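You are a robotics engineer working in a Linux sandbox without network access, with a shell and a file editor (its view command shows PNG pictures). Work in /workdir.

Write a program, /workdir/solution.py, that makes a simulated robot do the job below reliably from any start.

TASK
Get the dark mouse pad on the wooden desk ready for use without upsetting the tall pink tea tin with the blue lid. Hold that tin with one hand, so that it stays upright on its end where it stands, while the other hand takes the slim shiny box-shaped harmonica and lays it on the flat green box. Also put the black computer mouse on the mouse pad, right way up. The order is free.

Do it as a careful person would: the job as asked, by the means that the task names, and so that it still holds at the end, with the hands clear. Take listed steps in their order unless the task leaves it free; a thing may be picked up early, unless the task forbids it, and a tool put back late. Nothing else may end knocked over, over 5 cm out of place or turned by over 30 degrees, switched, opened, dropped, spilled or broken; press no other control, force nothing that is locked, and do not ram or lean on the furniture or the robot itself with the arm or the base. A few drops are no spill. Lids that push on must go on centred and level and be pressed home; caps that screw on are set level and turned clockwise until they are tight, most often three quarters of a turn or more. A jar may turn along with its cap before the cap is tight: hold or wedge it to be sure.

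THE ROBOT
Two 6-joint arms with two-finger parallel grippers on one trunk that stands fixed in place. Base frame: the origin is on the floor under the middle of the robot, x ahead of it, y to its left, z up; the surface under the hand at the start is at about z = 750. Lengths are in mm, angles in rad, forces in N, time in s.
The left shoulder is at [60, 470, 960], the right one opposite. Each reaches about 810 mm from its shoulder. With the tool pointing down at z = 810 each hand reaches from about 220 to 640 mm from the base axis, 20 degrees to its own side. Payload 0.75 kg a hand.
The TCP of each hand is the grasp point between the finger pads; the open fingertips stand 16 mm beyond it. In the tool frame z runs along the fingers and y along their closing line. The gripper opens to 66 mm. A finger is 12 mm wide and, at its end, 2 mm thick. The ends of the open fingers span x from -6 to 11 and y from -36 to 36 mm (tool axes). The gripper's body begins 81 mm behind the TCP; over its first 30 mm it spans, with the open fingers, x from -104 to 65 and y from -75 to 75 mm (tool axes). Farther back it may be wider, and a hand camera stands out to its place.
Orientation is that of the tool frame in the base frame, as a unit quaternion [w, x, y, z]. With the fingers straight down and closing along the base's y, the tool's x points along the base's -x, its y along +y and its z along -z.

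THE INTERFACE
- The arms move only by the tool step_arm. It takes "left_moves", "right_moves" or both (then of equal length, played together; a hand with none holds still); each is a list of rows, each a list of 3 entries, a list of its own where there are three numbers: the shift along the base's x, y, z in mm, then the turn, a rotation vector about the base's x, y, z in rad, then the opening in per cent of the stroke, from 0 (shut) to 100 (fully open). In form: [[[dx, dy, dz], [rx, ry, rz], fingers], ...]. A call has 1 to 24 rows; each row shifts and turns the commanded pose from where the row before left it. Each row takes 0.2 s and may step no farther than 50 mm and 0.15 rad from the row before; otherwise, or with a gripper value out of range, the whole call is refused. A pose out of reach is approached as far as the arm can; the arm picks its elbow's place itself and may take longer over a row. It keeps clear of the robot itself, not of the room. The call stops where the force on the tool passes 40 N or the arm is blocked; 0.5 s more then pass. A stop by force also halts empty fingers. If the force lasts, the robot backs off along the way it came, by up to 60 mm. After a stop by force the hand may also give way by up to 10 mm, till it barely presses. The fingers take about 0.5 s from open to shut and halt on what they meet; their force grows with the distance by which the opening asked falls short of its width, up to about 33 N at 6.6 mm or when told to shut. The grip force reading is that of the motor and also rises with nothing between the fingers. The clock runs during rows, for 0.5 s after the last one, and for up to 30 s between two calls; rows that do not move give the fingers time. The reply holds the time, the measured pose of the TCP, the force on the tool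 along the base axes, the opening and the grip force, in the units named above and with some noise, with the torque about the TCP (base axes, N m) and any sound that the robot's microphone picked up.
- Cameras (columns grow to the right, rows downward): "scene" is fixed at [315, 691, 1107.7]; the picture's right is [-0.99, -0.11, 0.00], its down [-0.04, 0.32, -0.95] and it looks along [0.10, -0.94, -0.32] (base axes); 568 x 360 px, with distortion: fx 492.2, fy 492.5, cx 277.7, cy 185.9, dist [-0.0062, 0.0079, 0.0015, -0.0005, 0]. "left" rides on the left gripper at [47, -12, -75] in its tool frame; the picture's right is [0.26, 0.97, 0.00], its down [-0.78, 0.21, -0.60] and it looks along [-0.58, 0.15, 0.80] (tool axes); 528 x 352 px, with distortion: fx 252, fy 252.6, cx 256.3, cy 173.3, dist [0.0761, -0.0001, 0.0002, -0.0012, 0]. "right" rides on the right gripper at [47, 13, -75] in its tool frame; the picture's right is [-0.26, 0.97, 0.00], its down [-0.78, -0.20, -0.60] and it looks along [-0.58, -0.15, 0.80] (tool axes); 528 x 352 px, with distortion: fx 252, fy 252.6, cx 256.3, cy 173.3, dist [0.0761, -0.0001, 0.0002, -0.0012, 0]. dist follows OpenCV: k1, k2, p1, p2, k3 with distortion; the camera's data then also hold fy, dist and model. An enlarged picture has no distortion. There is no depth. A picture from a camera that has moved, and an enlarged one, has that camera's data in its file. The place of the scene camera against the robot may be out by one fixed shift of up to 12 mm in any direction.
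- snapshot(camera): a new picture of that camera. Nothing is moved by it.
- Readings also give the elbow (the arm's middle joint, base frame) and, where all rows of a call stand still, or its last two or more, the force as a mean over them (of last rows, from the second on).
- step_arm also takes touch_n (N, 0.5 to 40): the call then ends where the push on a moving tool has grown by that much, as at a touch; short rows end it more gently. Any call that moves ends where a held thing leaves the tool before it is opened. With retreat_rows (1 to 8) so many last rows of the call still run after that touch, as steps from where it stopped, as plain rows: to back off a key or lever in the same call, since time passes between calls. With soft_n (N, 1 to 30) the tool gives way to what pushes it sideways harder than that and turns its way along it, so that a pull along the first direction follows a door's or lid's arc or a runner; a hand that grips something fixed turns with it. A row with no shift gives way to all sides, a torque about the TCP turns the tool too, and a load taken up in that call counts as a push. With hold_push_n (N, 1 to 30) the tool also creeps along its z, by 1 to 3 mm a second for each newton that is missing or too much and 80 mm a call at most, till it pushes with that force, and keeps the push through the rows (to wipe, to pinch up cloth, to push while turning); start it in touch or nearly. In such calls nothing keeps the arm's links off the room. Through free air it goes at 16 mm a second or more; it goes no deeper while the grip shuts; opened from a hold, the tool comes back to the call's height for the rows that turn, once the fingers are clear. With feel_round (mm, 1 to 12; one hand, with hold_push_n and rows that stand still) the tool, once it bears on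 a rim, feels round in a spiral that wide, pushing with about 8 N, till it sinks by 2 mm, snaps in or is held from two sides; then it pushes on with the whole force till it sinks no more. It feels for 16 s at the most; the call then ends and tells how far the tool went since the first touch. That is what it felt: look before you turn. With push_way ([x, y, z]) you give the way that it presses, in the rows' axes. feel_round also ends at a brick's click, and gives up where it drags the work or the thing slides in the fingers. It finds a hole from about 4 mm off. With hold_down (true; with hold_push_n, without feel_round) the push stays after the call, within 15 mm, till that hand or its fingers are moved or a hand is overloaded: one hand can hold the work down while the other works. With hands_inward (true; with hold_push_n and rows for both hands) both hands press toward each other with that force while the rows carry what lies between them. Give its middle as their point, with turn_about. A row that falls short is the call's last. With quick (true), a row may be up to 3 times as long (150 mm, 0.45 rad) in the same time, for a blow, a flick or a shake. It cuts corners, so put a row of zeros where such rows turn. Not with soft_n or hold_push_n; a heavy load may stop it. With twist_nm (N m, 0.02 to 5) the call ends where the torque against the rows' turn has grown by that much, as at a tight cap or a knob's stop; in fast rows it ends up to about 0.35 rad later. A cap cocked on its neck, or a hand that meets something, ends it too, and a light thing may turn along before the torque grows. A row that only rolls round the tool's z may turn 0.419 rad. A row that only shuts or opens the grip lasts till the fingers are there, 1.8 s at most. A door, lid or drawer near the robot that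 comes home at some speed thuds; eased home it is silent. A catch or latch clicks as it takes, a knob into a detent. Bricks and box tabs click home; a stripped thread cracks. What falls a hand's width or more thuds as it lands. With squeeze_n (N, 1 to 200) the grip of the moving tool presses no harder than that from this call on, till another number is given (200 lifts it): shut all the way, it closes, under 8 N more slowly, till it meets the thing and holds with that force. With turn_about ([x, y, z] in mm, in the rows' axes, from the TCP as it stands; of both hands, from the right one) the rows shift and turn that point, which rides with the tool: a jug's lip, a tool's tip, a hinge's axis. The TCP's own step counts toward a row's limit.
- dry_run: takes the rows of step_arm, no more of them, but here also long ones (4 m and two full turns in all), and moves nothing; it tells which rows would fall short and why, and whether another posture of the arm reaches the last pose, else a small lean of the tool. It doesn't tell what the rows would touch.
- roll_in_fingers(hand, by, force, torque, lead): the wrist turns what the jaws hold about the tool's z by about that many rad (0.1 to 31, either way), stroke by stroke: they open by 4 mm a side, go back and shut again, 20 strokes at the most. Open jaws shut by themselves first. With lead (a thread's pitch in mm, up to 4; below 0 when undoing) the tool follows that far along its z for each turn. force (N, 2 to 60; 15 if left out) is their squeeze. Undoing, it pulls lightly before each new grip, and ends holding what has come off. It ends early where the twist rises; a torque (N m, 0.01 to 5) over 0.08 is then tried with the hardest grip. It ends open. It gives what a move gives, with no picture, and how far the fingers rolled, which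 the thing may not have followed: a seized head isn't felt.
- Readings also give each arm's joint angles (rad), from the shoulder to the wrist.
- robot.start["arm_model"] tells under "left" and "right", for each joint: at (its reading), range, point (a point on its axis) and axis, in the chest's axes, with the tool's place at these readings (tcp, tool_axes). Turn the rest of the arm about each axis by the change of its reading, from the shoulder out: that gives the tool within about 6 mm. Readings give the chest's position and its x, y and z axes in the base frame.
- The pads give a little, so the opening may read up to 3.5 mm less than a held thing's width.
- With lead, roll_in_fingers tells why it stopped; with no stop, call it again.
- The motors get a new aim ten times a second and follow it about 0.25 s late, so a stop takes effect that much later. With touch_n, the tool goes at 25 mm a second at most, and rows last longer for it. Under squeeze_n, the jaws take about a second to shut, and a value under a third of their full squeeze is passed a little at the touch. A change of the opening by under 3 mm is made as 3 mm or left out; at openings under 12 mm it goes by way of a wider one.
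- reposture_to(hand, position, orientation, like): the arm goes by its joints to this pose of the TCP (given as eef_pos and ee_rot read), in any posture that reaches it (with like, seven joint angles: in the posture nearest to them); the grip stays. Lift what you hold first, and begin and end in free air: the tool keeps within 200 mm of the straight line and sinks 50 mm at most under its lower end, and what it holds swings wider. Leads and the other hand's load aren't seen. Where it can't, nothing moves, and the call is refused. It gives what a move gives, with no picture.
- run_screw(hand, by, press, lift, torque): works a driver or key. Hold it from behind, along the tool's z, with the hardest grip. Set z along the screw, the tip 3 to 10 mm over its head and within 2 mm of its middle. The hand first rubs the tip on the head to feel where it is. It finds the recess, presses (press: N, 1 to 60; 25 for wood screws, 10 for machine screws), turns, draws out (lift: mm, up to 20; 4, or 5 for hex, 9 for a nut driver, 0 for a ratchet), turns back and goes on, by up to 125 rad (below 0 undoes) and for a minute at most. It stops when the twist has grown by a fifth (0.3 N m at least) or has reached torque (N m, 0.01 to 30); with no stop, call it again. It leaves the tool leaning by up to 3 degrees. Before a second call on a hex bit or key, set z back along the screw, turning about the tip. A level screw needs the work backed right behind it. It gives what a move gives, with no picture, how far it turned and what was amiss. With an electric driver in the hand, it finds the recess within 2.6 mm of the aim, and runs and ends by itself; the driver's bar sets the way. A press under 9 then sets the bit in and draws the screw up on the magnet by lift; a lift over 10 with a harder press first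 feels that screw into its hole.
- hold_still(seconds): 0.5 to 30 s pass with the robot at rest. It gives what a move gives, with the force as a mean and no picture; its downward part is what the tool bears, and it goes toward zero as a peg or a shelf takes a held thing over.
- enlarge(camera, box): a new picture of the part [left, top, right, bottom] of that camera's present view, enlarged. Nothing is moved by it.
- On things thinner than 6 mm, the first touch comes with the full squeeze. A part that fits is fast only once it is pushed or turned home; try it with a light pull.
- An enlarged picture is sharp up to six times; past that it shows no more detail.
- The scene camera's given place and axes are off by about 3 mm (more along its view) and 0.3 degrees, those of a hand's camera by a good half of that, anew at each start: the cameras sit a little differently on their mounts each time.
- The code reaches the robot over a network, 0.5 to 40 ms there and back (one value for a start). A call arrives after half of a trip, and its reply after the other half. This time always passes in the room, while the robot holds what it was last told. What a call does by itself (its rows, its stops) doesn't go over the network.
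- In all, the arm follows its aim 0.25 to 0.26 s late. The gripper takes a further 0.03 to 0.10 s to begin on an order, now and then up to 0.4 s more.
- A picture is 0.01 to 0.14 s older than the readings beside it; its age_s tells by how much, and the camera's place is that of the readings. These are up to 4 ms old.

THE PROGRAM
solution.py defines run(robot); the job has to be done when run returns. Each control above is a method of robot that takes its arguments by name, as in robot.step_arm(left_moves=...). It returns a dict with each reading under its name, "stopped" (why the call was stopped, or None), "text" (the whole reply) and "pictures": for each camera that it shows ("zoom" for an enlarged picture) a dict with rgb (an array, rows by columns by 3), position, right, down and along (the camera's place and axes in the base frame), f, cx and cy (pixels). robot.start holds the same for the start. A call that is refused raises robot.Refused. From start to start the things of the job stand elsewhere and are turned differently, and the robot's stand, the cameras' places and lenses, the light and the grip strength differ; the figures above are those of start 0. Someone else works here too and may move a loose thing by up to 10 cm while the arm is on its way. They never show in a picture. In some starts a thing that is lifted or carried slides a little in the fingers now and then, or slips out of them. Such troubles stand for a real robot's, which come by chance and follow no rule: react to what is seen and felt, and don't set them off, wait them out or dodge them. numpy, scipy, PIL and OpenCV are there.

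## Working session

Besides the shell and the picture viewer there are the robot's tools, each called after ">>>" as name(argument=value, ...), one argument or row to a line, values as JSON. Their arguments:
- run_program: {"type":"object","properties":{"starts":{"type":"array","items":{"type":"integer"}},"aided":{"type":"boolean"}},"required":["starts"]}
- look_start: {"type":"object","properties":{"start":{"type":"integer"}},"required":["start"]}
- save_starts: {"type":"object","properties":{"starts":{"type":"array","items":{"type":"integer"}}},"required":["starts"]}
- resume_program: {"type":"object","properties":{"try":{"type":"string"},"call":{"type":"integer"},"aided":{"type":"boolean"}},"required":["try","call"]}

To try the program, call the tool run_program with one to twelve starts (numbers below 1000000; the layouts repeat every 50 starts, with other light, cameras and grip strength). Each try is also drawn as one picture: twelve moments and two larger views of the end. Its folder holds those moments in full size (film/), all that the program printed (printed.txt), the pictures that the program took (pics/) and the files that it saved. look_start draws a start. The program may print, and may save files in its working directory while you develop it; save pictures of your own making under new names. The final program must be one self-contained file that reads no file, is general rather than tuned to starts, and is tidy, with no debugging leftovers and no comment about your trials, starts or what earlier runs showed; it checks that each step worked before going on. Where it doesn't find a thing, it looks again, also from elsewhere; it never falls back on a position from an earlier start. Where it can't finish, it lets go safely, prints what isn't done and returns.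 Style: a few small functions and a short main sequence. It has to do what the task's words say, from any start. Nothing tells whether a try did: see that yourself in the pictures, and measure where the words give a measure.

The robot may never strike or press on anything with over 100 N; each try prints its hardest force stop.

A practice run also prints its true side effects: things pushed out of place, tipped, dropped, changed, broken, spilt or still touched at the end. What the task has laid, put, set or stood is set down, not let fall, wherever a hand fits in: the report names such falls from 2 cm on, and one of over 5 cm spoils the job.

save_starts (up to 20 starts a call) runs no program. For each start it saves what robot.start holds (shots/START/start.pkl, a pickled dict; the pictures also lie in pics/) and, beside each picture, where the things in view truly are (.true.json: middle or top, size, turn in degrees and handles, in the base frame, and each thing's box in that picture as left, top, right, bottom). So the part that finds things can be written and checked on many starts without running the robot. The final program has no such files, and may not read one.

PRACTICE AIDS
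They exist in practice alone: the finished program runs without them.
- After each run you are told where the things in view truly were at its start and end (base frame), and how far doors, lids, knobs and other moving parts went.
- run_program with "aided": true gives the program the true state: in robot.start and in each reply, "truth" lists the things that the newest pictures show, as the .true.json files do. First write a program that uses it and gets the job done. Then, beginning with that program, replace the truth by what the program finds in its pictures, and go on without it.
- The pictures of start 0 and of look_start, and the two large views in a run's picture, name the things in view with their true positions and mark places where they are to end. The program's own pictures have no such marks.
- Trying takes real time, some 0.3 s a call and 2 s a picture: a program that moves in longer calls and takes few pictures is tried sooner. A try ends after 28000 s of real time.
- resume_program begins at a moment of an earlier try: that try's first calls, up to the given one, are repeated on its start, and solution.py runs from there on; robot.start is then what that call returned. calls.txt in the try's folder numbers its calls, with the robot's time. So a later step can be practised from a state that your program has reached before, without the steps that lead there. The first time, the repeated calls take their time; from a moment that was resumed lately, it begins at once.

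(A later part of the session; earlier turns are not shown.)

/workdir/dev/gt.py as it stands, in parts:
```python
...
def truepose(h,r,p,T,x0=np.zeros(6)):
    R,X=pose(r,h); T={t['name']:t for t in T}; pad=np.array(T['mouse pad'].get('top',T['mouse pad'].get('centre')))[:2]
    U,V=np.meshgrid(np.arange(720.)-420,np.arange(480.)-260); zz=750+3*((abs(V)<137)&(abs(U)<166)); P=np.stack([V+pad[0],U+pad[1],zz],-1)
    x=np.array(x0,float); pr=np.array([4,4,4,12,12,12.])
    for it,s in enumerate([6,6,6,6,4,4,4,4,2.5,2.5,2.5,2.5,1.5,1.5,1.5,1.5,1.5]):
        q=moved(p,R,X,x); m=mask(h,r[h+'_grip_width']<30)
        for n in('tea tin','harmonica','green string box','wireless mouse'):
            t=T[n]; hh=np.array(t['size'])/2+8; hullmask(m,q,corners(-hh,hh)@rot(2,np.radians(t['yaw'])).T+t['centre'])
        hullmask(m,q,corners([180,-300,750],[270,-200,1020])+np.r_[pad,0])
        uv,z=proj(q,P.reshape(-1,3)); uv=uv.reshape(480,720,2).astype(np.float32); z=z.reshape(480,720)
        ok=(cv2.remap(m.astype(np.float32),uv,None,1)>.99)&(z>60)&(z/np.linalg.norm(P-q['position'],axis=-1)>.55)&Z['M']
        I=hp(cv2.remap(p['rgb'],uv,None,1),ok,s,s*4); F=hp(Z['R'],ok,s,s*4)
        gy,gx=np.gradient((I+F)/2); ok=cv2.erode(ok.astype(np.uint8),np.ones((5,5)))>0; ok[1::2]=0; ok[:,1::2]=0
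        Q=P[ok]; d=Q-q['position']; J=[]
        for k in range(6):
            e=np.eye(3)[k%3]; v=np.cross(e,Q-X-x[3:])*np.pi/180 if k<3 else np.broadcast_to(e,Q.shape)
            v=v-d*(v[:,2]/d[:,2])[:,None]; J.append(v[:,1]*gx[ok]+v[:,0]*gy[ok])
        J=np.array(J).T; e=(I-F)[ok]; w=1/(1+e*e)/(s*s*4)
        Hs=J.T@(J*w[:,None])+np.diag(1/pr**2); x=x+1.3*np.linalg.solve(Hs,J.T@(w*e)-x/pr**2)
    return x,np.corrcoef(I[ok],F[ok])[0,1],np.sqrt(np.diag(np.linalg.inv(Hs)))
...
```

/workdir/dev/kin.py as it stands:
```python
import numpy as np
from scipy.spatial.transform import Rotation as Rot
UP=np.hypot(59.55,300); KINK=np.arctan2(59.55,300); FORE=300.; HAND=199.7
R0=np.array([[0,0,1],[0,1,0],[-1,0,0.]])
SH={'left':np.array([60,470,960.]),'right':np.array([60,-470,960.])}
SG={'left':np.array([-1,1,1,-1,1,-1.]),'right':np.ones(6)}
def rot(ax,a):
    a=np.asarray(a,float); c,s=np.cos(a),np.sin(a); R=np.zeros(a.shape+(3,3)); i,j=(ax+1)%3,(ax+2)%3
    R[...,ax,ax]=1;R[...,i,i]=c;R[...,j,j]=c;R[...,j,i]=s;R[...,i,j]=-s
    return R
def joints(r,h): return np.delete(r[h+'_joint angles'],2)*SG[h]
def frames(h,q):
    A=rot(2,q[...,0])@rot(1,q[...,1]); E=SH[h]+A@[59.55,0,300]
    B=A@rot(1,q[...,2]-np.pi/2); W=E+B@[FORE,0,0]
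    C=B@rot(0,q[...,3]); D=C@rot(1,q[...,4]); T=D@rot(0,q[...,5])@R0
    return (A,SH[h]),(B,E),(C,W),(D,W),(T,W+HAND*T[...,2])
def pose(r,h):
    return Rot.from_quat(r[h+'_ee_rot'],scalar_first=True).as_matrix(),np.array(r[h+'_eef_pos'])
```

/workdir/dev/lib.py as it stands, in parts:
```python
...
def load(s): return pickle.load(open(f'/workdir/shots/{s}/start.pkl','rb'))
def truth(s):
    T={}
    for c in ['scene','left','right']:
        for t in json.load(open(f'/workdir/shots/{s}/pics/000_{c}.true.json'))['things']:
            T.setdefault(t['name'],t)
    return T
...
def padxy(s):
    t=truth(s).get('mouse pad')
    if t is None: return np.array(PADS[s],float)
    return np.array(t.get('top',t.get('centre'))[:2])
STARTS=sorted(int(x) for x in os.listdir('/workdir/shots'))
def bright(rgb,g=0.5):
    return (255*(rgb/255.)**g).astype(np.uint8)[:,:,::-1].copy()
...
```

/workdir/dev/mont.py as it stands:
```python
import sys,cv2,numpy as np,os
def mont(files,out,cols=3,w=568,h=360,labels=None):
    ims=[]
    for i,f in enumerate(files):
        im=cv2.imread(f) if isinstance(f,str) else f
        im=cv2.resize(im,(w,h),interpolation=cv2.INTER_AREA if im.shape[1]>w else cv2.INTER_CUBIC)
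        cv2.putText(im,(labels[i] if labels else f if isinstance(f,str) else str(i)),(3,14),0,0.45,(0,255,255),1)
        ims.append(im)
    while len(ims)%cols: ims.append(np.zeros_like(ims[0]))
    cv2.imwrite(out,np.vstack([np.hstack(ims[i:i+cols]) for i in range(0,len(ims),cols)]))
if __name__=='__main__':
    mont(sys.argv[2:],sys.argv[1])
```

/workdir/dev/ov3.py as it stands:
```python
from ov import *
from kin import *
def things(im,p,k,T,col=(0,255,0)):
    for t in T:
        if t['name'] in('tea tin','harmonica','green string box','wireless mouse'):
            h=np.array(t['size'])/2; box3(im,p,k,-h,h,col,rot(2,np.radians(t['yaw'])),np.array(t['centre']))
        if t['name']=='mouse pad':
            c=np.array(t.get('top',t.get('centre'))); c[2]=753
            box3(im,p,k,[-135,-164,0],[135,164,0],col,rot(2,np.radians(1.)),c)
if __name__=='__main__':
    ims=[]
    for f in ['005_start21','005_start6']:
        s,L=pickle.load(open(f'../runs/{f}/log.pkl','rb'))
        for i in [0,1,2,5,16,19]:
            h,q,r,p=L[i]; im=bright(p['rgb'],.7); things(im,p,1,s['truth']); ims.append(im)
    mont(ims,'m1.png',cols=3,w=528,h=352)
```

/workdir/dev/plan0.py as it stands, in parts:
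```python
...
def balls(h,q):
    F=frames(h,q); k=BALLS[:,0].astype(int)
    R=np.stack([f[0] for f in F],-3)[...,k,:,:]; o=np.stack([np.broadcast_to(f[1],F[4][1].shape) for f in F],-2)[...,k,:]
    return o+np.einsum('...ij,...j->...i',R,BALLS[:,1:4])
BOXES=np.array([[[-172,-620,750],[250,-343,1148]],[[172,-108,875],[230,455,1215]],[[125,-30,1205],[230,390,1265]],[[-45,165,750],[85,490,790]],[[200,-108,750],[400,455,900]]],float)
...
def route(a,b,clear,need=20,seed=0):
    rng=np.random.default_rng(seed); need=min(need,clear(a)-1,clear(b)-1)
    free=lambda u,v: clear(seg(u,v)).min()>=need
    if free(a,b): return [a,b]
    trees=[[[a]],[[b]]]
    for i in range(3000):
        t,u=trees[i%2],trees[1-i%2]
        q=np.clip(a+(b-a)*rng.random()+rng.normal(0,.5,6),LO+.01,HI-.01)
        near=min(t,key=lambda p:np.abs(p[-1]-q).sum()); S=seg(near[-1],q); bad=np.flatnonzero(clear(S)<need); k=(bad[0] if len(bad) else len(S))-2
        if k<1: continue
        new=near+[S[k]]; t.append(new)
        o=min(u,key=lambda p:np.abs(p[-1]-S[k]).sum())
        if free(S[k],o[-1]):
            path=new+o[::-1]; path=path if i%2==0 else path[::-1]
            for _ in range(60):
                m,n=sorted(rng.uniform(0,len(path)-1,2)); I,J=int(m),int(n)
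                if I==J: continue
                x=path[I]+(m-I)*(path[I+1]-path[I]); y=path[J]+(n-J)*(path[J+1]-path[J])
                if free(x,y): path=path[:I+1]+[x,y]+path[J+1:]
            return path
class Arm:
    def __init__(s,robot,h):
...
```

```bash
cd /workdir/dev; python - <<'E'
from fit0 import *
from plan0 import *
s,L=pickle.load(open('../runs/007_start6/log.pkl','rb'))
prev=None
for h,qc,r,p in L:
    q=joints(r,h); R,X=pose(r,h); R1,X1=frames(h,q)[4]
    print('fk',X1-X,'%.2f'%np.degrees(Rot.from_matrix(R1@R.T).magnitude()),'dq',np.degrees(q-qc).round(1),'dir',None if prev is None else np.sign(qc-prev).astype(int),'dp',(X-frames(h,qc)[4][1]).round(0)); prev=qc
print(p['position'],p['right'],r['text'])
E
cat ../runs/007_start6/*.txt | grep -v '^\[' | tail -5 | cut -c1-300; ls ../runs/007_start6
```

```text
fk [ 0.27 -0.39 -0.1 ] 0.15 dq [-0.2  0.5 -1.9  2.1  2.7 -2. ] dir None dp [ 1. -1.  1.]
fk [-0.02  0.34 -0.28] 0.11 dq [ 0.3  0.7  0.7 -0.6 -0.3 -0. ] dir [-1 -1 -1  1  1  1] dp [-1. -1. -9.]
fk [-0.21  0.55  0.2 ] 0.14 dq [-0.1  2.3 -3.2  0.7  3.6 -0.9] dir [ 1 -1  1 -1 -1 -1] dp [ 0. -1. -6.]
fk [-0.21  0.44  0.82] 0.19 dq [-0.1  2.7 -2.5  0.9  3.2 -1. ] dir [-1 -1  1  1 -1  1] dp [  0.   2. -12.]
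fk [-0.11 -0.34  0.05] 0.14 dq [-0.5 -0.4 -0.1  1.3  0.5 -1. ] dir [ 1  1  1 -1  1  1] dp [-0. -1.  3.]
fk [-0.7   0.58 -0.44] 0.16 dq [ 0.4 -0.4  1.  -0.9  0.3  0.7] dir [ 1  1 -1 -1 -1  1] dp [-2. -4.  0.]
fk [-0.41 -0.26  0.01] 0.14 dq [-0.2  0.4 -0.8  1.4  1.3 -1.1] dir [-1  1 -1  1  1 -1] dp [-3.  0. -1.]
fk [-0.06  0.1   0.89] 0.08 dq [ 0.2  1.3  0.4 -0.9 -0.2  0.3] dir [ 1 -1  1  1 -1  1] dp [ -0.  -2. -13.]
fk [ 0.26 -0.3  -0.1 ] 0.01 dq [ 0.5 -0.2  0.6 -1.8  0.5  1.8] dir [-1  1 -1 -1 -1  1] dp [-3. -2. -2.]
fk [ 0.29 -0.65 -0.21] 0.12 dq [ 0.3  1.9 -1.2  3.8  2.2 -3.5] dir [-1 -1  1 -1 -1 -1] dp [ -2.  -1. -16.]
fk [ 0.04 -0.28 -0.25] 0.14 dq [-0.1  0.6 -1.2  1.   1.8 -1.6] dir [ 1  1 -1  1  1  1] dp [-1. -2. -1.]
fk [-0.21  0.28  0.12] 0.19 dq [-0.2  1.5  0.7  0.6 -0.5 -0.6] dir [ 1 -1 -1  1  1  1] dp [ -0.  -1. -16.]
fk [0.13 0.03 0.33] 0.11 dq [ 0.   1.2  1.2  0.1 -1.  -0.3] dir [-1 -1  1  1 -1  1] dp [ -2.  -1. -19.]
fk [-0.03  0.84  0.  ] 0.14 dq [ 0.8  1.1 -1.3 -1.5  1.6  0.4] dir [-1  1 -1  1  1  1] dp [-2.  1. -3.]
fk [-0.19  0.85  0.23] 0.18 dq [ 0.4  0.7 -1.7 -0.8  2.3  0.3] dir [ 1  1  1 -1 -1  1] dp [-0. -1.  2.]
fk [ 0.23 -0.47 -0.14] 0.09 dq [-0.5  1.5 -0.2  1.5  0.5 -1.4] dir [-1 -1  1  1 -1 -1] dp [ -2.  -1. -13.]
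fk [-0.27  0.37  0.02] 0.17 dq [ 0.1 -0.6  0.9  0.2 -0.5 -0.3] dir [-1  1 -1  1  1  1] dp [-2. -1.  0.]
fk [-0.14 -0.18 -0.44] 0.13 dq [ 0.5 -0.2  0.8 -1.6  0.9  1.5] dir [ 1  1 -1 -1 -1  1] dp [-3. -3. -2.]
fk [-0.01  0.14  0.28] 0.12 dq [ 0.4  2.   0.1 -1.2 -0.4  0.7] dir [-1 -1  1  1  1 -1] dp [ -1.  -1. -20.]
fk [ 0.45 -0.07 -0.26] 0.14 dq [-0.7 -0.  -0.2  1.8  0.9 -1.2] dir [ 1  1 -1 -1  1 -1] dp [-1. -3. -0.]
fk [ 0.46 -0.15 -0.51] 0.07 dq [-0.2  0.8 -2.   2.4  2.7 -2.3] dir [ 1  1 -1 -1 -1 -1] dp [-2. -3. -2.]
fk [-0.03  0.3   0.63] 0.13 dq [ 0.4  3.5 -2.7 -0.4  3.1  0.1] dir [-1 -1 -1  1  1 -1] dp [ -2.   1. -19.]
[ 493.6 -113.9 1019.5] [-0.1  -0.99  0.12] t: 182.9
left_eef_pos: [233.7, 505.6, 1084.1]
left_ee_rot: [0.072, -0.099, 0.992, 0.013]
left_wrist_force: [-0.8, -0.9, 0.2]
left_mean force: [-0.04, 0.44, -0.27]
left_wrist_torque: [0.0, -0.03, -0.04]
left_grip_width: 66.0
left_finger_force: 0.0
left_joint angles: [-0.188, -0.696, 0.0, 2.087, -0.014, 1.604, 0.009]
left_elbow: [-84.0, 443.0, 1228.1]
right_eef_pos: [452.6, -119.6, 939.9]
right_ee_rot: [0.069, 0.993, 0.081, 0.044]
right_wrist_force: [11.2, 13.6, -1.5]
right_mean force: [11.92, 12.79, -2.24]
right_wrist_torque: [0.11, -0.25, 0.02]
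right_grip_width: 66.0
right_finger_force: 0.0
right_joint angles: [0.791, 0.658, 0.0, 0.991, -0.164, 1.515, -2.503]
right_elbow: [222.0, -305.9, 1160.8]
chest position: [-0.1, 0.1, 960.1]
chest axes: [[1.0, 0.0, 0.0], [0.0, 1.0, 0.0], [0.0, 0.0, 1.0]]
87 175.8 s snapshot
88 181.2 s step_arm
89 181.9 s step_arm
90 182.9 s hold_still
91 182.9 s snapshot
calls.txt
film
film.png
fit.pkl
log.pkl
pics
printed.txt
solution.py
zooms.pkl
```

```bash
cd /workdir/dev; python - <<'E'
from lib import *
from mont import mont
S=STARTS[::2][:18]
mont([bright(load(s)['pictures']['right']['rgb'],.7) for s in S],'m1.png',cols=6,w=300,h=200,labels=[str(s) for s in S])
E
```

```text
(no output)
```

View /workdir/dev/m1.png

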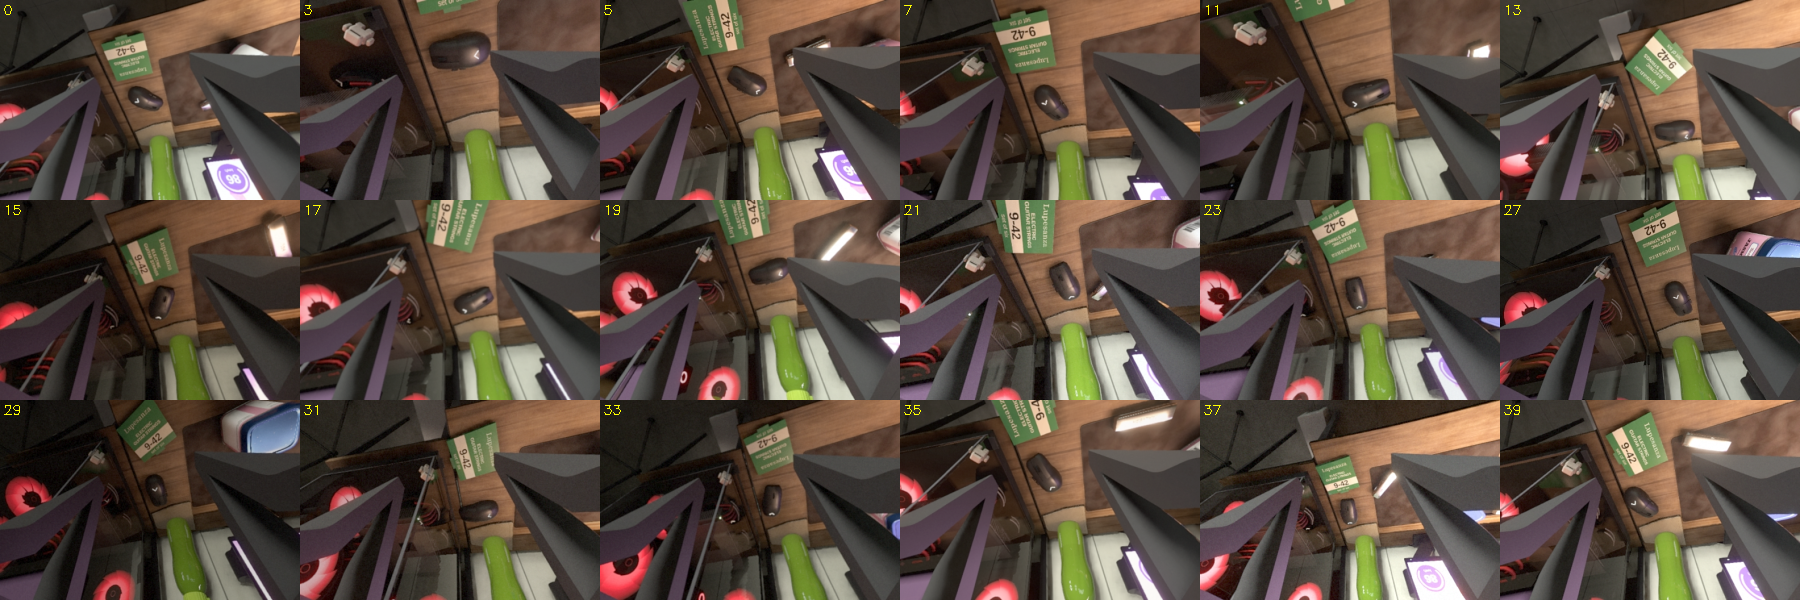

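```bash
mkdir -p /workdir/src; cd /workdir/src; cat > p1_geometry.py <<'E'
"""Hold the tea tin while the harmonica goes onto the green box, then put the mouse on its pad.

Lengths are in mm and angles in rad. A thing's place is (x, y, z of its underside, yaw).
"""
import cv2
import numpy as np
from scipy.optimize import least_squares
from scipy.spatial.transform import Rotation

RNG = np.random.default_rng(0)
UP = np.array([0., 0, 1])


class Trouble(Exception):
    """A step could not be done."""


# ---------------------------------------------------------------- geometry

def rot(axis, angle):
    """Rotation matrices about the x, y or z axis (0, 1, 2)."""
    angle = np.asarray(angle, float)
    i, j = (axis + 1) % 3, (axis + 2) % 3
    R = np.zeros(angle.shape + (3, 3))
    R[..., axis, axis] = 1
    R[..., i, i] = R[..., j, j] = np.cos(angle)
    R[..., j, i], R[..., i, j] = np.sin(angle), -np.sin(angle)
    return R


def turn(vector):
    return Rotation.from_rotvec(vector).as_matrix()


def turn_between(start, end):
    return Rotation.from_matrix(end @ start.T).as_rotvec()


def apply(R, v):
    return np.einsum('...ij,...j->...i', R, v)


def length(v):
    return np.sqrt(np.einsum('...i,...i', v, v))


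def placed(points, place):
    """Points of a thing's own frame in the base frame."""
    return points @ rot(2, place[3]).T + place[:3]


def optimise(cost, low, high, first=1500, rounds=8):
    """Random search in a box for the row of least cost; cost takes many rows at once."""
    low, high = np.array(low, float), np.array(high, float)
    rows = RNG.uniform(low, high, (first, len(low)))
    costs = cost(rows)
    for spread in np.geomspace(.15, .015, rounds):
        best = np.argsort(costs)[:20]
        tries = np.repeat(rows[best], 12, 0)
        tries = np.clip(tries + RNG.normal(0, spread, tries.shape) * (high - low), low, high)
        rows, costs = np.vstack([rows[best], tries]), np.r_[costs[best], cost(tries)]
    return rows[np.argmin(costs)], costs.min()


# ---------------------------------------------------------------- the robot's build

SHOULDER = {'left': np.array([60., 470, 960]), 'right': np.array([60., -470, 960])}
JOINT_SIGNS = {'left': np.array([-1, 1, 1, -1, 1, -1]), 'right': np.ones(6)}
UPPER_ARM, FOREARM, HAND = np.array([59.55, 0, 300]), 300., 199.7
JOINT_LOW = np.array([-2.9, -1.7, .55, -2.8, .2, -2.95])
JOINT_HIGH = np.array([2.9, 1.18, 3.0, 2.8, 2.12, 2.95])
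FLANGE = rot(1, np.pi / 2)
DOWN = np.diag([-1., 1, -1])
STROKE = 66.
FINGERTIP = np.array([5., 0, 16])


def link_frames(side, q):
    """Axes and origin of upper arm, forearm, wrist, hand and tool for joint angles q."""
    upper = rot(2, q[..., 0]) @ rot(1, q[..., 1])
    elbow = SHOULDER[side] + upper @ UPPER_ARM
    fore = upper @ rot(1, q[..., 2] - np.pi / 2)
    wrist = elbow + FOREARM * fore[..., 0]
    rolled = fore @ rot(0, q[..., 3])
    bent = rolled @ rot(1, q[..., 4])
    tool = bent @ rot(0, q[..., 5]) @ FLANGE
    return [(upper, SHOULDER[side] + 0 * elbow), (fore, elbow), (rolled, wrist), (bent, wrist),
            (tool, wrist + HAND * tool[..., 2])]


def tool_pose(side, q):
    return link_frames(side, q)[-1]


def joints_for(side, R, p):
    """Joint angles for tool poses; a pose out of reach gives an elbow beyond its limit."""
    w = p - HAND * R[..., 2] - SHOULDER[side]
    upper, kink, far = length(UPPER_ARM), np.arctan2(UPPER_ARM[0], UPPER_ARM[2]), length(w)
    at_shoulder = np.arccos(np.clip((upper**2 + far**2 - FOREARM**2) / (2 * upper * far), -1, 1))
    at_elbow = np.arccos(np.clip((upper**2 + FOREARM**2 - far**2) / (2 * upper * FOREARM), -1, 1))
    q1 = np.arctan2(w[..., 1], w[..., 0])
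    q2 = np.arctan2(length(w[..., :2]), w[..., 2]) - at_shoulder - kink
    q3 = np.pi - at_elbow + kink - np.maximum(far - upper - FOREARM, 0) / 100
    M = np.swapaxes(rot(2, q1) @ rot(1, q2 + q3 - np.pi / 2), -1, -2) @ R @ FLANGE.T
    return np.stack([q1, q2, q3, np.arctan2(M[..., 1, 0], -M[..., 2, 0]),
                     np.arccos(np.clip(M[..., 0, 0], -1, 1)), np.arctan2(M[..., 0, 1], M[..., 0, 2])], -1)


def beads(link, start, end, radius, count):
    return [(link, *centre, radius) for centre in np.linspace(start, end, count)]


def arm_balls(opening):
    """Rows of (link, x, y, z, radius) that cover an arm; the last four are the fingertips."""
    balls = (beads(0, (0, 0, 120), (0, 0, 300), 30, 5) + beads(0, (55, -24, 300), (55, 24, 300), 33, 2)
             + beads(1, (40, -12, 0), (40, 12, 0), 31, 2) + beads(1, (80, 0, 0), (200, 0, 0), 25, 5)
             + beads(2, (-75, 0, 0), (0, 0, 0), 34, 4) + beads(3, (25, 0, 12), (50, 0, 12), 35, 2)
             + beads(4, (-5, 0, -120), (-50, 0, -122), 24, 3) + beads(4, (-87, -5, -120), (-87, 5, -120), 28, 2)
             + beads(4, (0, -58, -90), (0, 58, -90), 21, 6) + beads(4, (54, -12, -86), (54, 12, -86), 16, 2))
    for z, x, out, radius in ((-60, (-17, 19), 17, 14), (-40, (-11, 15), 16, 12), (-20, (-6, 12), 11, 9),
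                              (-3, (0, 8), 6, 6), (12, (2, 8), 3, 4)):
        for y in (-opening / 2 - out, opening / 2 + out):
            balls += beads(4, (x[0], y, z), (x[1], y, z), radius, 2)
    return np.array(balls)


def ball_centres(side, q, balls):
    frames = link_frames(side, q)
    return np.concatenate([origin[..., None, :] + balls[balls[:, 0] == link, 1:4] @ np.swapaxes(R, -1, -2)
                           for link, (R, origin) in enumerate(frames)], -2)


# ---------------------------------------------------------------- the desk and its things

DESK, PAD_TOP, BOX_TOP = 750., 753., 761.
SIZE = {'pad': (270, 328, 3), 'box': (105, 105, 11), 'tin': (76, 76, 116),
        'harmonica': (102, 28, 21), 'mouse': (117, 63, 38)}

# The furniture, in the frame of the mouse pad: blocks (two corners) and rods (two ends, radius).
BLOCKS = np.array([[(-177, -620, 0), (245, -343, 398)],      # computer case
                   [(170, -110, 125), (230, 455, 465)],      # monitor
                   [(125, -30, 455), (230, 390, 515)],       # its lamp
                   [(200, -110, 0), (400, 455, 150)],        # what stands under it
                   [(-45, 165, 0), (100, 490, 40)]], float)  # keyboard
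RODS = [((222, -253, 0), (222, -253, 240), 42),              # bottle
        ((-204, 208, 250), (-222, 191, 170), 42),            # microphone
        ((-222, 191, 170), (-235, 183, 105), 26),            # its plug
        ((-187, 229, 155), (-146, 274, 155), 28),            # its boom
        ((-146, 274, 155), (92, 515, 250), 30),
        ((11, 430, 260), (77, 499, 300), 36),
        ((92, 515, 250), (234, 657, 65), 35)]
TRUNK = np.array([(-400, -900, 700), (175, 900, 835)], float)


def block_distance(points, low, high):
    beyond = np.maximum(low - points, points - high)
    return length(np.maximum(beyond, 0)) + np.minimum(beyond.max(-1), 0)


def rod_distance(points, start, end, radius):
    way = np.subtract(end, start)
    share = np.clip((points - start) @ way / (way @ way), 0, 1)
    return length(points - start - share[..., None] * way) - radius


def thing_distance(points, name, place):
    half, rounding = np.array(SIZE[name]) / 2, min(SIZE[name]) / 6
    own = (points - place[:3]) @ rot(2, place[3]) - half * UP
    return block_distance(own, rounding - half, half - rounding) - rounding


def room_distance(points, places):
    """Distance from points to the furniture, the robot's trunk and the given things."""
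    own = (points - places['pad'][:3]) @ rot(2, places['pad'][3])
    return np.min([block_distance(own, *block) for block in BLOCKS] + [rod_distance(own, *rod) for rod in RODS]
                  + [block_distance(points, *TRUNK)]
                  + [thing_distance(points, name, at) for name, at in places.items() if name != 'pad'], 0)
E
cat > /workdir/dev/feas2.py <<'E'
import sys,time; sys.path.insert(0,'/workdir/src')
from p1_geometry import *
from lib import truth,padxy,STARTS
np.set_printoptions(precision=2,suppress=True,linewidth=200)
def places_of(T,pad):
    g=lambda n,z,d=0: np.r_[T[n]['centre'][:2],z,np.radians(T[n]['yaw']+d)]
    return {'pad':np.r_[pad,750,np.radians(.8)],'tin':g('tea tin',753),'harmonica':g('harmonica',753),'box':g('green string box',750),'mouse':g('wireless mouse',750,90)}
def clear(side,q,places,w):
    B=arm_balls(w); P=ball_centres(side,q,B); d=room_distance(P,places)-B[:,4]
    fl=(P[...,:-12,2]-753-B[:-12,4]).min(-1)
    lim=np.minimum(q-JOINT_LOW,JOINT_HIGH-q).min(-1)
    return np.minimum(d.min(-1),fl+6),lim
def grasp(name,places,roll,skew,along,w):
    at=places[name]; rest={k:v for k,v in places.items() if k!=name}
    def pose(v):
        R=rot(2,at[3]+v[:,3])@rot(0,v[:,2])@rot(1,v[:,1])@rot(2,np.pi*(v[:,0]>0))@DOWN
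        tip=placed(np.c_[v[:,4],0*v[:,4],4+(w/2+2)*np.abs(np.sin(v[:,2]))+6*np.abs(np.sin(v[:,1]))],at)
        return R,tip-R@FINGERTIP
    def parts(v):
        R,p=pose(v); q=joints_for('right',R,np.stack([p,p+40*UP])) if 0 else np.stack([joints_for('right',R,p+h*UP) for h in (0,45)])
        c,l=clear('right',q,rest,w); return c.min(0),l.min(0),q[0]
    def cost(v):
        c,l,q=parts(v)
        return np.maximum(14-c,0)**2/8+np.maximum(-l+.03,0)*300+np.maximum(.8-q[:,2],0)*8+(v[:,2]/.2)**2+(v[:,3]/.25)**2+(v[:,1]/.7)**2+((v[:,4]-np.mean(along))/25)**2
    v,c=optimise(cost,[-1,-1.15,-roll,-skew,along[0]],[1,1.15,roll,skew,along[1]],3000)
    cl,l,q=parts(v[None]); return v,c,cl[0],l[0],q[0]
if __name__=='__main__':
  for s in STARTS:
    P=places_of(truth(s),padxy(s)); out='%2d'%s
    for name,a in (('harmonica',(.35,.45,(-35,35),50)),('mouse',(.4,.01,(-26,-22),66))):
        v,c,cl,l,q=grasp(name,P,*a)
        out+=' | cost %5.1f pit %3d roll %3d skew %3d al %3d clear %3d lim %.2f q3 %.2f q5 %.2f'%(c,*np.degrees(v[1:4]),v[4],cl,l,q[2],q[4])
    print(out)
E
cd /workdir/dev; time python feas2.py
```

```text
 0 | cost  16.6 pit  41 roll  20 skew -25 al  35 clear  10 lim 0.01 q3 0.74 q5 0.61 | cost   0.4 pit   6 roll  -6 skew   0 al -23 clear  13 lim 0.25 q3 1.05 q5 1.25
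 1 | cost   0.5 pit   5 roll  -8 skew   1 al  -1 clear  18 lim 0.13 q3 0.80 q5 1.14 | cost   1.4 pit  -8 roll  13 skew   0 al -24 clear  13 lim 0.27 q3 1.10 q5 1.15
 3 | cost   1.1 pit  37 roll  -3 skew   2 al   5 clear  35 lim 0.05 q3 0.80 q5 0.76 | cost   0.0 pit  -5 roll   0 skew   0 al -24 clear  13 lim 0.32 q3 1.20 q5 1.14
 4 | cost   0.9 pit -29 roll   5 skew   4 al  -3 clear  40 lim 0.08 q3 0.80 q5 0.98 | cost   0.7 pit  32 roll   0 skew   0 al -22 clear  13 lim 0.20 q3 1.09 q5 1.02
 5 | cost   0.1 pit  10 roll   0 skew   0 al   0 clear  24 lim 0.12 q3 0.80 q5 1.17 | cost   2.2 pit   5 roll  16 skew   0 al -23 clear  13 lim 0.32 q3 1.20 q5 1.01
 6 | cost   0.1 pit -11 roll   0 skew   0 al   0 clear  50 lim 0.12 q3 0.80 q5 1.12 | cost   1.2 pit  41 roll   3 skew   0 al -22 clear  13 lim 0.30 q3 1.35 q5 0.52
 7 | cost   6.3 pit -46 roll  16 skew  17 al -26 clear  17 lim 0.03 q3 0.84 q5 0.48 | cost   2.9 pit -26 roll -17 skew   0 al -25 clear  13 lim 0.40 q3 1.70 q5 0.60
10 | cost   0.2 pit -18 roll   0 skew   0 al  -1 clear  29 lim 0.11 q3 0.80 q5 0.95 | cost   0.9 pit  23 roll  -8 skew   0 al -22 clear  13 lim 0.27 q3 1.15 q5 1.22
11 | cost   2.9 pit  44 roll  -8 skew  12 al  16 clear  13 lim 0.03 q3 0.82 q5 0.52 | cost  40.0 pit  22 roll -22 skew   0 al -22 clear  -2 lim 0.20 q3 1.01 q5 1.16
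12 | cost   4.9 pit  34 roll -20 skew  14 al   6 clear  13 lim 0.07 q3 0.80 q5 0.64 | cost   2.3 pit  -8 roll -17 skew   0 al -25 clear  13 lim 0.26 q3 1.07 q5 1.04
13 | cost   0.2 pit  12 roll   2 skew   0 al   0 clear  49 lim 0.12 q3 0.80 q5 1.14 | cost   6.4 pit  -4 roll  22 skew   0 al -26 clear  11 lim 0.03 q3 0.63 q5 1.13
14 | cost   0.1 pit  14 roll   0 skew   0 al   1 clear  49 lim 0.12 q3 0.80 q5 1.06 | cost   0.4 pit  -7 roll   6 skew   0 al -25 clear  13 lim 0.27 q3 1.10 q5 1.14
15 | cost   2.1 pit -45 roll   6 skew   6 al -14 clear  18 lim 0.03 q3 0.82 q5 0.54 | cost   0.8 pit  35 roll   0 skew   0 al -22 clear  14 lim 0.06 q3 0.81 q5 1.12
16 | cost   0.0 pit   4 roll   0 skew   0 al   0 clear  14 lim 0.13 q3 0.81 q5 1.22 | cost   1.2 pit  44 roll   0 skew   0 al -22 clear  13 lim 0.21 q3 1.17 q5 1.24
17 | cost   6.9 pit  21 roll  20 skew -20 al -10 clear  13 lim 0.03 q3 0.66 q5 0.85 | cost   3.8 pit  39 roll -18 skew   0 al -22 clear  13 lim 0.04 q3 0.80 q5 1.41
18 | cost   2.5 pit  47 roll   7 skew -10 al   9 clear  13 lim 0.03 q3 0.82 q5 0.34 | cost  70.5 pit   0 roll -22 skew   0 al -25 clear  -8 lim 0.05 q3 0.68 q5 1.31
19 | cost   1.0 pit  -1 roll -11 skew   0 al   0 clear  30 lim 0.13 q3 0.80 q5 1.09 | cost   0.4 pit  -9 roll   6 skew   0 al -25 clear  13 lim 0.27 q3 1.10 q5 1.15
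20 | cost  54.9 pit -40 roll -20 skew -25 al  35 clear  12 lim -0.11 q3 0.47 q5 0.88 | cost  57.1 pit   1 roll  22 skew   0 al -24 clear  -6 lim 0.03 q3 0.63 q5 1.04
21 | cost   2.7 pit -11 roll  18 skew   5 al   0 clear  14 lim 0.12 q3 0.80 q5 0.96 | cost   0.8 pit  31 roll   4 skew   0 al -22 clear  13 lim 0.36 q3 1.48 q5 0.56
22 | cost   0.6 pit -23 roll  -5 skew  -2 al  -1 clear  28 lim 0.10 q3 0.80 q5 1.04 | cost   0.7 pit -11 roll  -9 skew   0 al -23 clear  13 lim 0.38 q3 1.31 q5 0.98
23 | cost   0.6 pit  10 roll   7 skew  -3 al   0 clear  13 lim 0.12 q3 0.80 q5 1.08 | cost   2.6 pit  56 roll   8 skew   0 al -23 clear  13 lim 0.36 q3 1.65 q5 0.67
26 | cost   4.2 pit  17 roll -20 skew   9 al   0 clear  14 lim 0.07 q3 0.74 q5 0.93 | cost   2.4 pit -16 roll -17 skew   0 al -24 clear  13 lim 0.53 q3 1.64 q5 0.77
27 | cost  13.9 pit -47 roll  20 skew  25 al  19 clear   8 lim 0.02 q3 0.81 q5 0.32 | cost   0.5 pit -26 roll  -3 skew   0 al -24 clear  13 lim 0.34 q3 1.58 q5 0.54
28 | cost   1.1 pit  41 roll   0 skew   0 al   4 clear  37 lim 0.05 q3 0.80 q5 0.49 | cost  12.2 pit -17 roll -22 skew   0 al -24 clear   5 lim 0.48 q3 1.61 q5 0.68
29 | cost 108.2 pit -38 roll -20 skew -25 al  32 clear  -6 lim -0.11 q3 0.46 q5 0.78 | cost   1.6 pit -32 roll -11 skew   0 al -24 clear  13 lim 0.45 q3 1.59 q5 0.70
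30 | cost   0.0 pit  -2 roll   0 skew   0 al   0 clear  49 lim 0.13 q3 0.80 q5 1.24 | cost   4.7 pit  53 roll  19 skew   0 al -22 clear  13 lim 0.36 q3 1.61 q5 0.67
31 | cost   0.0 pit  -8 roll   0 skew   0 al   0 clear  14 lim 0.13 q3 0.81 q5 1.21 | cost   1.4 pit -16 roll  12 skew   0 al -25 clear  13 lim 0.11 q3 0.80 q5 1.23
32 | cost   5.8 pit  40 roll -17 skew  20 al   7 clear  28 lim 0.03 q3 0.78 q5 0.69 | cost   0.8 pit  36 roll   0 skew   0 al -22 clear  13 lim 0.31 q3 1.34 q5 1.01
33 | cost   0.9 pit -34 roll   2 skew   3 al  -4 clear  37 lim 0.06 q3 0.80 q5 0.80 | cost   1.0 pit  37 roll   3 skew   0 al -22 clear  13 lim 0.19 q3 1.09 q5 0.92
34 | cost   1.1 pit -38 roll   2 skew   2 al  -6 clear  35 lim 0.05 q3 0.80 q5 0.71 | cost 172.6 pit  -2 roll  22 skew   0 al -24 clear -22 lim 0.10 q3 0.77 q5 1.09
35 | cost   0.0 pit   6 roll   0 skew   0 al   0 clear  52 lim 0.13 q3 0.81 q5 1.18 | cost   2.2 pit  31 roll  14 skew   0 al -22 clear  13 lim 0.28 q3 1.75 q5 0.48
36 | cost   2.9 pit  22 roll -16 skew  10 al   2 clear  30 lim 0.10 q3 0.80 q5 0.93 | cost   1.8 pit  40 roll   9 skew   0 al -23 clear  13 lim 0.30 q3 1.34 q5 0.97
37 | cost   0.3 pit  -2 roll   6 skew   0 al  -1 clear  45 lim 0.13 q3 0.80 q5 1.18 | cost   1.4 pit  40 roll   6 skew   0 al -22 clear  13 lim 0.27 q3 1.29 q5 0.68
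38 | cost   0.4 pit -25 roll   1 skew   0 al  -4 clear  14 lim 0.09 q3 0.80 q5 0.95 | cost   1.1 pit  14 roll  11 skew   0 al -23 clear  13 lim 0.25 q3 1.06 q5 0.92
39 | cost   0.0 pit   0 roll   0 skew   0 al   0 clear  48 lim 0.04 q3 0.88 q5 1.25 | cost  33.1 pit -29 roll -22 skew   0 al -25 clear  -1 lim 0.35 q3 1.74 q5 0.55
real	0m31.526s
user	0m29.824s
sys	0m1.784s
```

```bash
cd /workdir/dev; python - <<'E'
from feas2 import *
from lib import load
for s in STARTS:
    r=load(s); P=places_of(truth(s),padxy(s)); o='%2d'%s
    for h in ('left','right'):
        q=np.delete(r[h+'_joint angles'],2)*JOINT_SIGNS[h]; o+=' %s %d'%(np.round(r[h+'_eef_pos']),clear(h,q,P,66)[0])
    print(o,end=' |' if s%2 else '\n')
names=set()
for s in STARTS: names|=set(truth(s))
print(sorted(names))
E
```

```text
 0 [390. 149. 970.] 2 [ 323. -145. 1050.] 97
 1 [ 339.  105. 1016.] 101 [ 323. -148. 1020.] 29 | 3 [445. 236. 964.] 59 [ 384. -161.  961.] 14 | 4 [ 300.  743. 1037.] 170 [ 332. -120.  988.] 6
 5 [ 334.  119. 1024.] 91 [ 324. -140. 1041.] 36 | 6 [ 337.  704. 1016.] 176 [ 322. -147. 1020.] 56
 7 [ 328.  132. 1030.] 80 [ 332. -123.  988.] 53 |10 [ 328.  136. 1017.] 72 [ 324. -142. 1017.] 35
11 [333. 122. 989.] 76 [ 387. -154.  967.] 22 |12 [ 324.  141. 1019.] 68 [ 385. -158.  978.] 18
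13 [ 329.  714. 1006.] 185 [ 317. -158.  986.] 53 |14 [ 320.  153. 1042.] 65 [ 271. -104. 1061.] 90
15 [ 418.  262. 1018.] 29 [ 339. -101. 1000.] 42 |16 [ 338.  106. 1039.] 65 [ 282. -214. 1008.] 39
17 [365. 200. 966.] 16 [ 315. -163. 1019.] 16 |18 [ 342.  242. 1051.] 83 [ 278.  -81. 1018.] 30
19 [375. 185. 998.] 42 [ 307. -178. 1054.] 11 |20 [ 327.  136. 1060.] 89 [ 321. -150. 1030.] 56
21 [ 318.  156. 1067.] 71 [ 322. -143. 1002.] 33 |22 [ 332.  712. 1029.] 189 [ 318. -155. 1031.] 55
23 [ 335.  707. 1009.] 138 [ 319. -153. 1050.] 25 |26 [ 334.  114. 1000.] 87 [ 331. -126. 1044.] 50
27 [401. 118. 961.] 76 [ 319. -153. 1039.] 25 |28 [ 322.  721. 1001.] 154 [ 377. -179.  986.] -3
29 [342.  89. 987.] 106 [ 318. -154. 1068.] 25 |30 [ 324.  142. 1021.] 67 [ 322. -145. 1001.] 31
31 [339. 105. 991.] 43 [ 330. -257. 1020.] 14 |32 [ 330.  126. 1040.] 89 [ 334. -117. 1031.] 59
33 [367. 199. 995.] 50 [ 323. -145. 1065.] 28 |34 [ 326.  140. 1064.] 132 [342. -90. 987.] 35
35 [ 316.  161. 1069.] 69 [ 322. -148. 1020.] 29 |36 [ 391.  214. 1024.] 76 [ 337. -104.  988.] 23
37 [ 419.  765. 1010.] 158 [ 271. -104. 1077.] 124 |38 [326. 139. 994.] 60 [ 304. -180.  964.] 42
39 [ 423.  763. 1013.] 134 [ 328. -128. 1017.] 47 |['back arrow key', 'boom elbow', 'boom head', 'boom lower arm', 'boom lower link', 'boom upper arm', 'boom upper link', 'computer glass door', 'down arrow key', 'end key', 'foam windscreen', 'forward arrow key', 'furry clip microphone', 'green string box', 'green string box flap', 'guitar tuner', 'harmonica', 'lid', 'main mouse button', 'microphone', 'microphone cable', 'microphone mute button', 'microphone plug', 'mobile phone', 'mouse back button', 'mouse forward button', 'mouse pad', 'orange usb stick', 'page down key', 'scroll wheel', 'second mouse button', 'string winder',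 'string winder head', 'tea tin', 'toy robot', 'tuner power button', 'up arrow key', 'upper case fan', 'white guitar pick', 'wireless mouse']
```

```bash
cd /workdir/src; cat > p2_arm.py <<'E'


# ---------------------------------------------------------------- moving an arm

class Arm:
    """One arm. Its joint angles and poses are the readings corrected by the calibration."""

    def __init__(self, robot, side):
        self.robot, self.side, self.reading, self.opening = robot, side, robot.start, STROKE
        self.error = np.zeros(12)  # joint offsets, then turn and shift of the camera on its mount
        self.other = None
        picture, (R, p) = robot.start['pictures'][side], self.pose()
        axes = np.array([picture['right'], picture['down'], picture['along']]).T
        self.mount = Rotation.from_matrix(R.T @ axes).as_matrix(), R.T @ (picture['position'] - p)

    def read(self, name):
        return np.array(self.reading[f'{self.side}_{name}'])

    def read_joints(self):
        return np.delete(self.read('joint angles'), 2) * JOINT_SIGNS[self.side]

    def joints(self):
        return self.read_joints() + self.error[:6]

    def pose(self):
        return tool_pose(self.side, self.joints())

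    def step(self, rows, **options):
        """Plays rows of (shift, turn); tells whether all of them ran."""
        rows = [[list(map(float, shift)), list(map(float, spin)), 100 * self.opening / STROKE] for shift, spin in rows]
        for first in range(0, len(rows), 24):
            self.reading = self.robot.step_arm(**{f'{self.side}_moves': rows[first:first + 24]}, **options)
            if self.reading['stopped']:
                return False
        return True

    def follow(self, path, pace=28, **options):
        """Goes through a list of joint angles, by at most pace mm a row."""
        q = densely(np.vstack([self.joints(), *path]), .004)
        R, p = tool_pose(self.side, q - self.error[:6])
        time = np.r_[0, np.cumsum(np.maximum(length(np.diff(p, axis=0)), 250 * np.abs(np.diff(q, axis=0)).sum(1)))]
        marks = np.abs(time - np.linspace(0, time[-1], int(time[-1] / pace) + 2)[:, None]).argmin(1)
        rows = [(p[b] - p[a], turn_between(R[a], R[b])) for a, b in zip(marks, marks[1:])]
        return self.step(rows + [(0 * UP, 0 * UP)], **options)

    def settle(self, R, p, within=1.5):
        """Goes straight to a pose and makes up for what the soft joints leave short."""
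        for _ in range(6):
            now_R, now_p = self.pose()
            if length(p - now_p) < within and length(turn_between(now_R, R)) < within / 75:
                break
            if not self.follow([joints_for(self.side, R, np.linspace(now_p, p, 6)[1:])], 14):
                return False
        return True

    def grip(self, opening, **options):
        self.opening = opening
        return self.step([(0 * UP, 0 * UP)] * 3, **options)

    def clearance(self, q, places, opening=None, other_q=None):
        """Room in mm round the arm at q; below zero also where a joint is beyond its limit."""
        balls, other = arm_balls(opening or max(self.opening, 30)), arm_balls(STROKE)
        centres = ball_centres(self.side, q, balls)
        others = ball_centres(self.other.side, self.other.joints() if other_q is None else other_q, other)
        apart = np.sqrt(np.maximum((centres**2).sum(-1)[..., None] - 2 * centres @ others.T + (others**2).sum(-1), 0))
        gaps = np.minimum(room_distance(centres, places), (apart - other[:, 4]).min(-1) - 15) - balls[:, 4]
        above = (centres[..., 2] - balls[:, 4])[..., :-12] - PAD_TOP + 6
        joint_room = np.minimum(q - JOINT_LOW, JOINT_HIGH - q).min(-1)
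        return np.minimum(np.minimum(gaps.min(-1), above.min(-1)), np.where(joint_room > 0, np.inf, 300 * joint_room))

    def travel(self, goal, places):
        """Goes round the obstacles to the joint angles goal."""
        for _ in range(4):
            if self.follow(route(self.joints(), goal, lambda q: self.clearance(q, places))):
                return
        raise Trouble(f'the {self.side} arm is blocked')


def densely(path, step):
    return np.vstack([np.linspace(a, b, int(np.abs(b - a).max() / step) + 2) for a, b in zip(path, path[1:])])


def route(start, goal, clearance):
    """A short path in joint space, by two random trees; only its ends may pass close to things."""
    ends, spare = np.array([start, goal]), clearance(np.array([start, goal])) - 3

    def free_part(a, b):
        q = densely([a, b], .03)
        need = np.minimum(wanted, (spare + 40 * length(q[:, None] - ends)).min(1))
        return q[np.cumprod(clearance(q) >= need) > 0]

    def free(a, b):
        part = free_part(a, b)
        return len(part) and np.allclose(part[-1], b)

    wanted, trees = 30, [[[start]], [[goal]]]
    if free(start, goal):
        return [goal]
    for count in range(2400):
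        wanted = 30 - count / 100
        tree, opposite = trees[count % 2], trees[1 - count % 2]
        aim = np.clip(start + (goal - start) * RNG.random() + RNG.normal(0, .5, 6), JOINT_LOW, JOINT_HIGH)
        branch = min(tree, key=lambda path: length(path[-1] - aim))
        part = free_part(branch[-1], aim)
        if len(part) > 2:
            tree.append(branch + [part[-2]])
            other = min(opposite, key=lambda path: length(path[-1] - part[-2]))
            if free(part[-2], other[-1]):
                path = (tree[-1] + other[::-1])[::-1 if count % 2 else 1]
                for _ in range(60):
                    path = densely(path, .15)
                    a, b = sorted(RNG.choice(len(path), 2, replace=False))
                    path = np.unique(np.delete(path, range(a + 1, b), 0) if free(path[a], path[b]) else path, axis=0)
                return path
    raise Trouble('there is no free way for the arm')
E
python - <<'E'
import re
s=open('p2_arm.py').read()
old=s[s.index("                for _ in range(60):"):s.index("                return path\n")]
new='''                path = densely(path, .1)
                for _ in range(80):
                    a, b = sorted(RNG.choice(len(path), 2, replace=False))
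                    if free(path[a], path[b]):
                        path[a:b + 1] = np.linspace(path[a], path[b], b + 1 - a)
'''
s=s.replace("                path = (tree[-1] + other[::-1])[::-1 if count % 2 else 1]\n"+old,new.replace("densely(path, .1)","densely((tree[-1] + other[::-1])[::-1 if count % 2 else 1], .1)"))
open('p2_arm.py','w').write(s)
E
cat > p4_survey.py <<'E'


# ---------------------------------------------------------------- looking

def aimed(azimuth, lean, roll):
    """Tool axes that lean from straight down toward an azimuth and are rolled about the vertical."""
    return rot(2, azimuth) @ rot(1, -lean) @ rot(2, roll - azimuth) @ DOWN


def viewpoint(arm, target, distance, wrist_roll, places):
    """Joint angles from which the camera sees target over the fingers, as steeply as may be."""
    sight = arm.mount[0] @ [0, -.33, .94]
    blockers = {name: at for name, at in places.items() if name == 'pad' or length(at[:2] - target[:2]) > 40}

    def joints(v):
        R = aimed(v[:, 0], v[:, 1], v[:, 2])
        eye = target - (R @ sight) * v[:, 3:]
        return joints_for(arm.side, R, eye - R @ arm.mount[1]), eye

    def cost(v):
        q, eye = joints(v)
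        hidden = np.minimum(room_distance(np.linspace(eye, target, 10)[:-1], blockers).min(0) - 25, 0)
        return (np.minimum(arm.clearance(q, places) - 35, 0)**2 / 10 + hidden**2 / 100 + 10 * np.maximum(.85 - q[:, 2], 0)
                + 12 * (1 - (eye[:, 2] - target[2]) / v[:, 3]) + ((v[:, 3] - distance) / 60)**2
                + 2 * (q[:, 5] - wrist_roll)**2)

    best, _ = optimise(cost, [-4, 0, -4, .7 * distance], [4, 1, 4, 1.3 * distance])
    return joints(best[None])[0][0]
E
cat > /workdir/dev/build.py <<'E'
import sys,glob
parts=sys.argv[2:]
open(sys.argv[1],'w').write(''.join(open(glob.glob(f'/workdir/src/{p}*.py')[0]).read() for p in parts))
E
cat > x1_collect.py <<'E'

import pickle,time
LOOKOUT=(aimed(.5,.35,.5),np.array([255.,-100,1080]))
VIEWS={'right':[((0,-40),400,1.4),((-60,-230),330,.6),((20,-40),330,-.6),((0,-20),400,-1.7),((0,-200),280,-2.6)],
       'left':[((0,0),400,0),((0,20),360,1.5),((0,0),330,-1.5)]}
def run(robot):
    np.set_printoptions(precision=2,suppress=True,linewidth=200)
    T={t['name']:t for t in robot.start['truth']}
    g=lambda n,z,d=0: np.r_[T[n]['centre'][:2],z,np.radians(T[n]['yaw']+d)]
    if 'mouse pad' in T: pad=T['mouse pad'].get('top',T['mouse pad'].get('centre'))[:2]
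    else: pad=np.round((np.array(T['microphone']['centre'][:2])+[218,-196]-[505,91])/50)*50+[505,91] if 'microphone' in T else {429:(555,91),375:(505,91)}[round(T['green string box']['centre'][0])]
    places={'pad':np.r_[pad,750,.014],'tin':g('tea tin',753)}
    L,R=Arm(robot,'left'),Arm(robot,'right'); L.other,R.other=R,L; log=[]
    def look(a):
        r=robot.snapshot(camera=a.side); log.append((a.side,a.read_joints(),a.other.read_joints(),float(a.read('grip_width')),r['pictures'][a.side]))
    R.follow([joints_for('right',*LOOKOUT)]); look(R)
    L.travel(np.array([.2,-.7,2.1,0,1.6,0.]),places)
    for a in (R,L):
        for t,d,w in VIEWS[a.side]:
            t0=time.time(); q=viewpoint(a,placed(np.r_[t,0.],places['pad']),d,w,places); a.travel(q,places); look(a)
            if a.reading['stopped'] or np.abs(a.joints()-q).max()>.12: print(a.side,q,a.joints()-q,a.reading['stopped'],time.time()-t0)
        if a is R: R.travel(np.array([1.0,-.6,2.1,0,1.6,0.]),places)
    pickle.dump((robot.start,pad,{a.side:a.mount for a in (L,R)},log),open('log.pkl','wb'))
E
cd /workdir; python dev/build.py solution.py p1 p2 p4 x1; cat > dev/fake.py <<'E'
"""Kinematic stand-in for the robot, to try plans offline."""
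import sys,numpy as np,time; sys.path.insert(0,'/workdir')
import solution as S
from lib import load,truth,padxy,STARTS
from feas2 import places_of,clear
np.set_printoptions(precision=2,suppress=True,linewidth=200)
class Fake:
    def __init__(s,n):
        s.start=load(n); s.start['truth']=list(truth(n).values()); s.r=dict(s.start); s.r['stopped']=None; s.P=places_of(truth(n),padxy(n)); s.minc=[]; s.rows=0
    def q(s,h): return np.delete(s.r[h+'_joint angles'],2)*S.JOINT_SIGNS[h]
    def step_arm(s,left_moves=None,right_moves=None,**k):
        s.r=dict(s.r)
        for h,m in(('left',left_moves),('right',right_moves)):
            if not m: continue
            R,p=S.tool_pose(h,s.q(h)); Q=[]
            for d,w,g in m:
                assert np.linalg.norm(d)<=50 and np.linalg.norm(w)<=.15,(d,w)
                R=S.turn(w)@R; p=p+d; Q.append(S.joints_for(h,R,p)); s.rows+=1
            s.minc.append(int(clear(h,np.array(Q),s.P,g*.66)[0].min())); s.r[h+'_joint angles']=np.insert(Q[-1]*S.JOINT_SIGNS[h],2,0); s.r[h+'_grip_width']=g*.66
        return s.r
    def snapshot(s,camera): return s.start
if __name__=='__main__':
    import os; os.chdir('/tmp')
    for n in map(int,sys.argv[1:]):
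        f=Fake(n); t=time.time(); S.run(f); print(n,'%.1fs'%(time.time()-t),f.rows,f.minc)
E
cd dev; python fake.py 0 3 4 18 28 31 29 39
```

```text
0 2.2s 316 [103, 7, 137, 82, 35, 35, 37, 100, 38, 41, 47, 134, 71, 39, 39, 81, 86, 74]
3 2.2s 292 [23, 57, 129, 54, 36, 35, 34, 82, 85, 35, 34, 30, 98, 77, 64, 78, 82, 69]
4 2.1s 283 [9, 114, 107, 52, 34, 33, 35, 68, 35, 34, 30, 83, 76, 60, 70, 68, 60]
18 2.3s 295 [30, 30, 60, 39, 38, 35, 36, 84, 88, 35, 30, 31, 79, 59, 90, 115, 58, 50]
28 2.2s 288 [6, 144, 149, 59, 35, 34, 33, 71, 74, 34, 32, 30, 99, 76, 64, 77, 115, 84, 71]
31 2.7s 326 [25, 29, 105, 71, 40, 34, 36, 45, 38, 44, 48, 134, 94, 34, 31, 76, 32, 30]
29 2.3s 294 [30, 41, 75, 47, 34, 34, 36, 82, 84, 35, 31, 31, 99, 79, 72, 89, 80, 72]
39 2.3s 291 [50, 120, 149, 47, 34, 32, 30, 40, 35, 31, 30, 93, 78, 68, 84, 85, 70]
```

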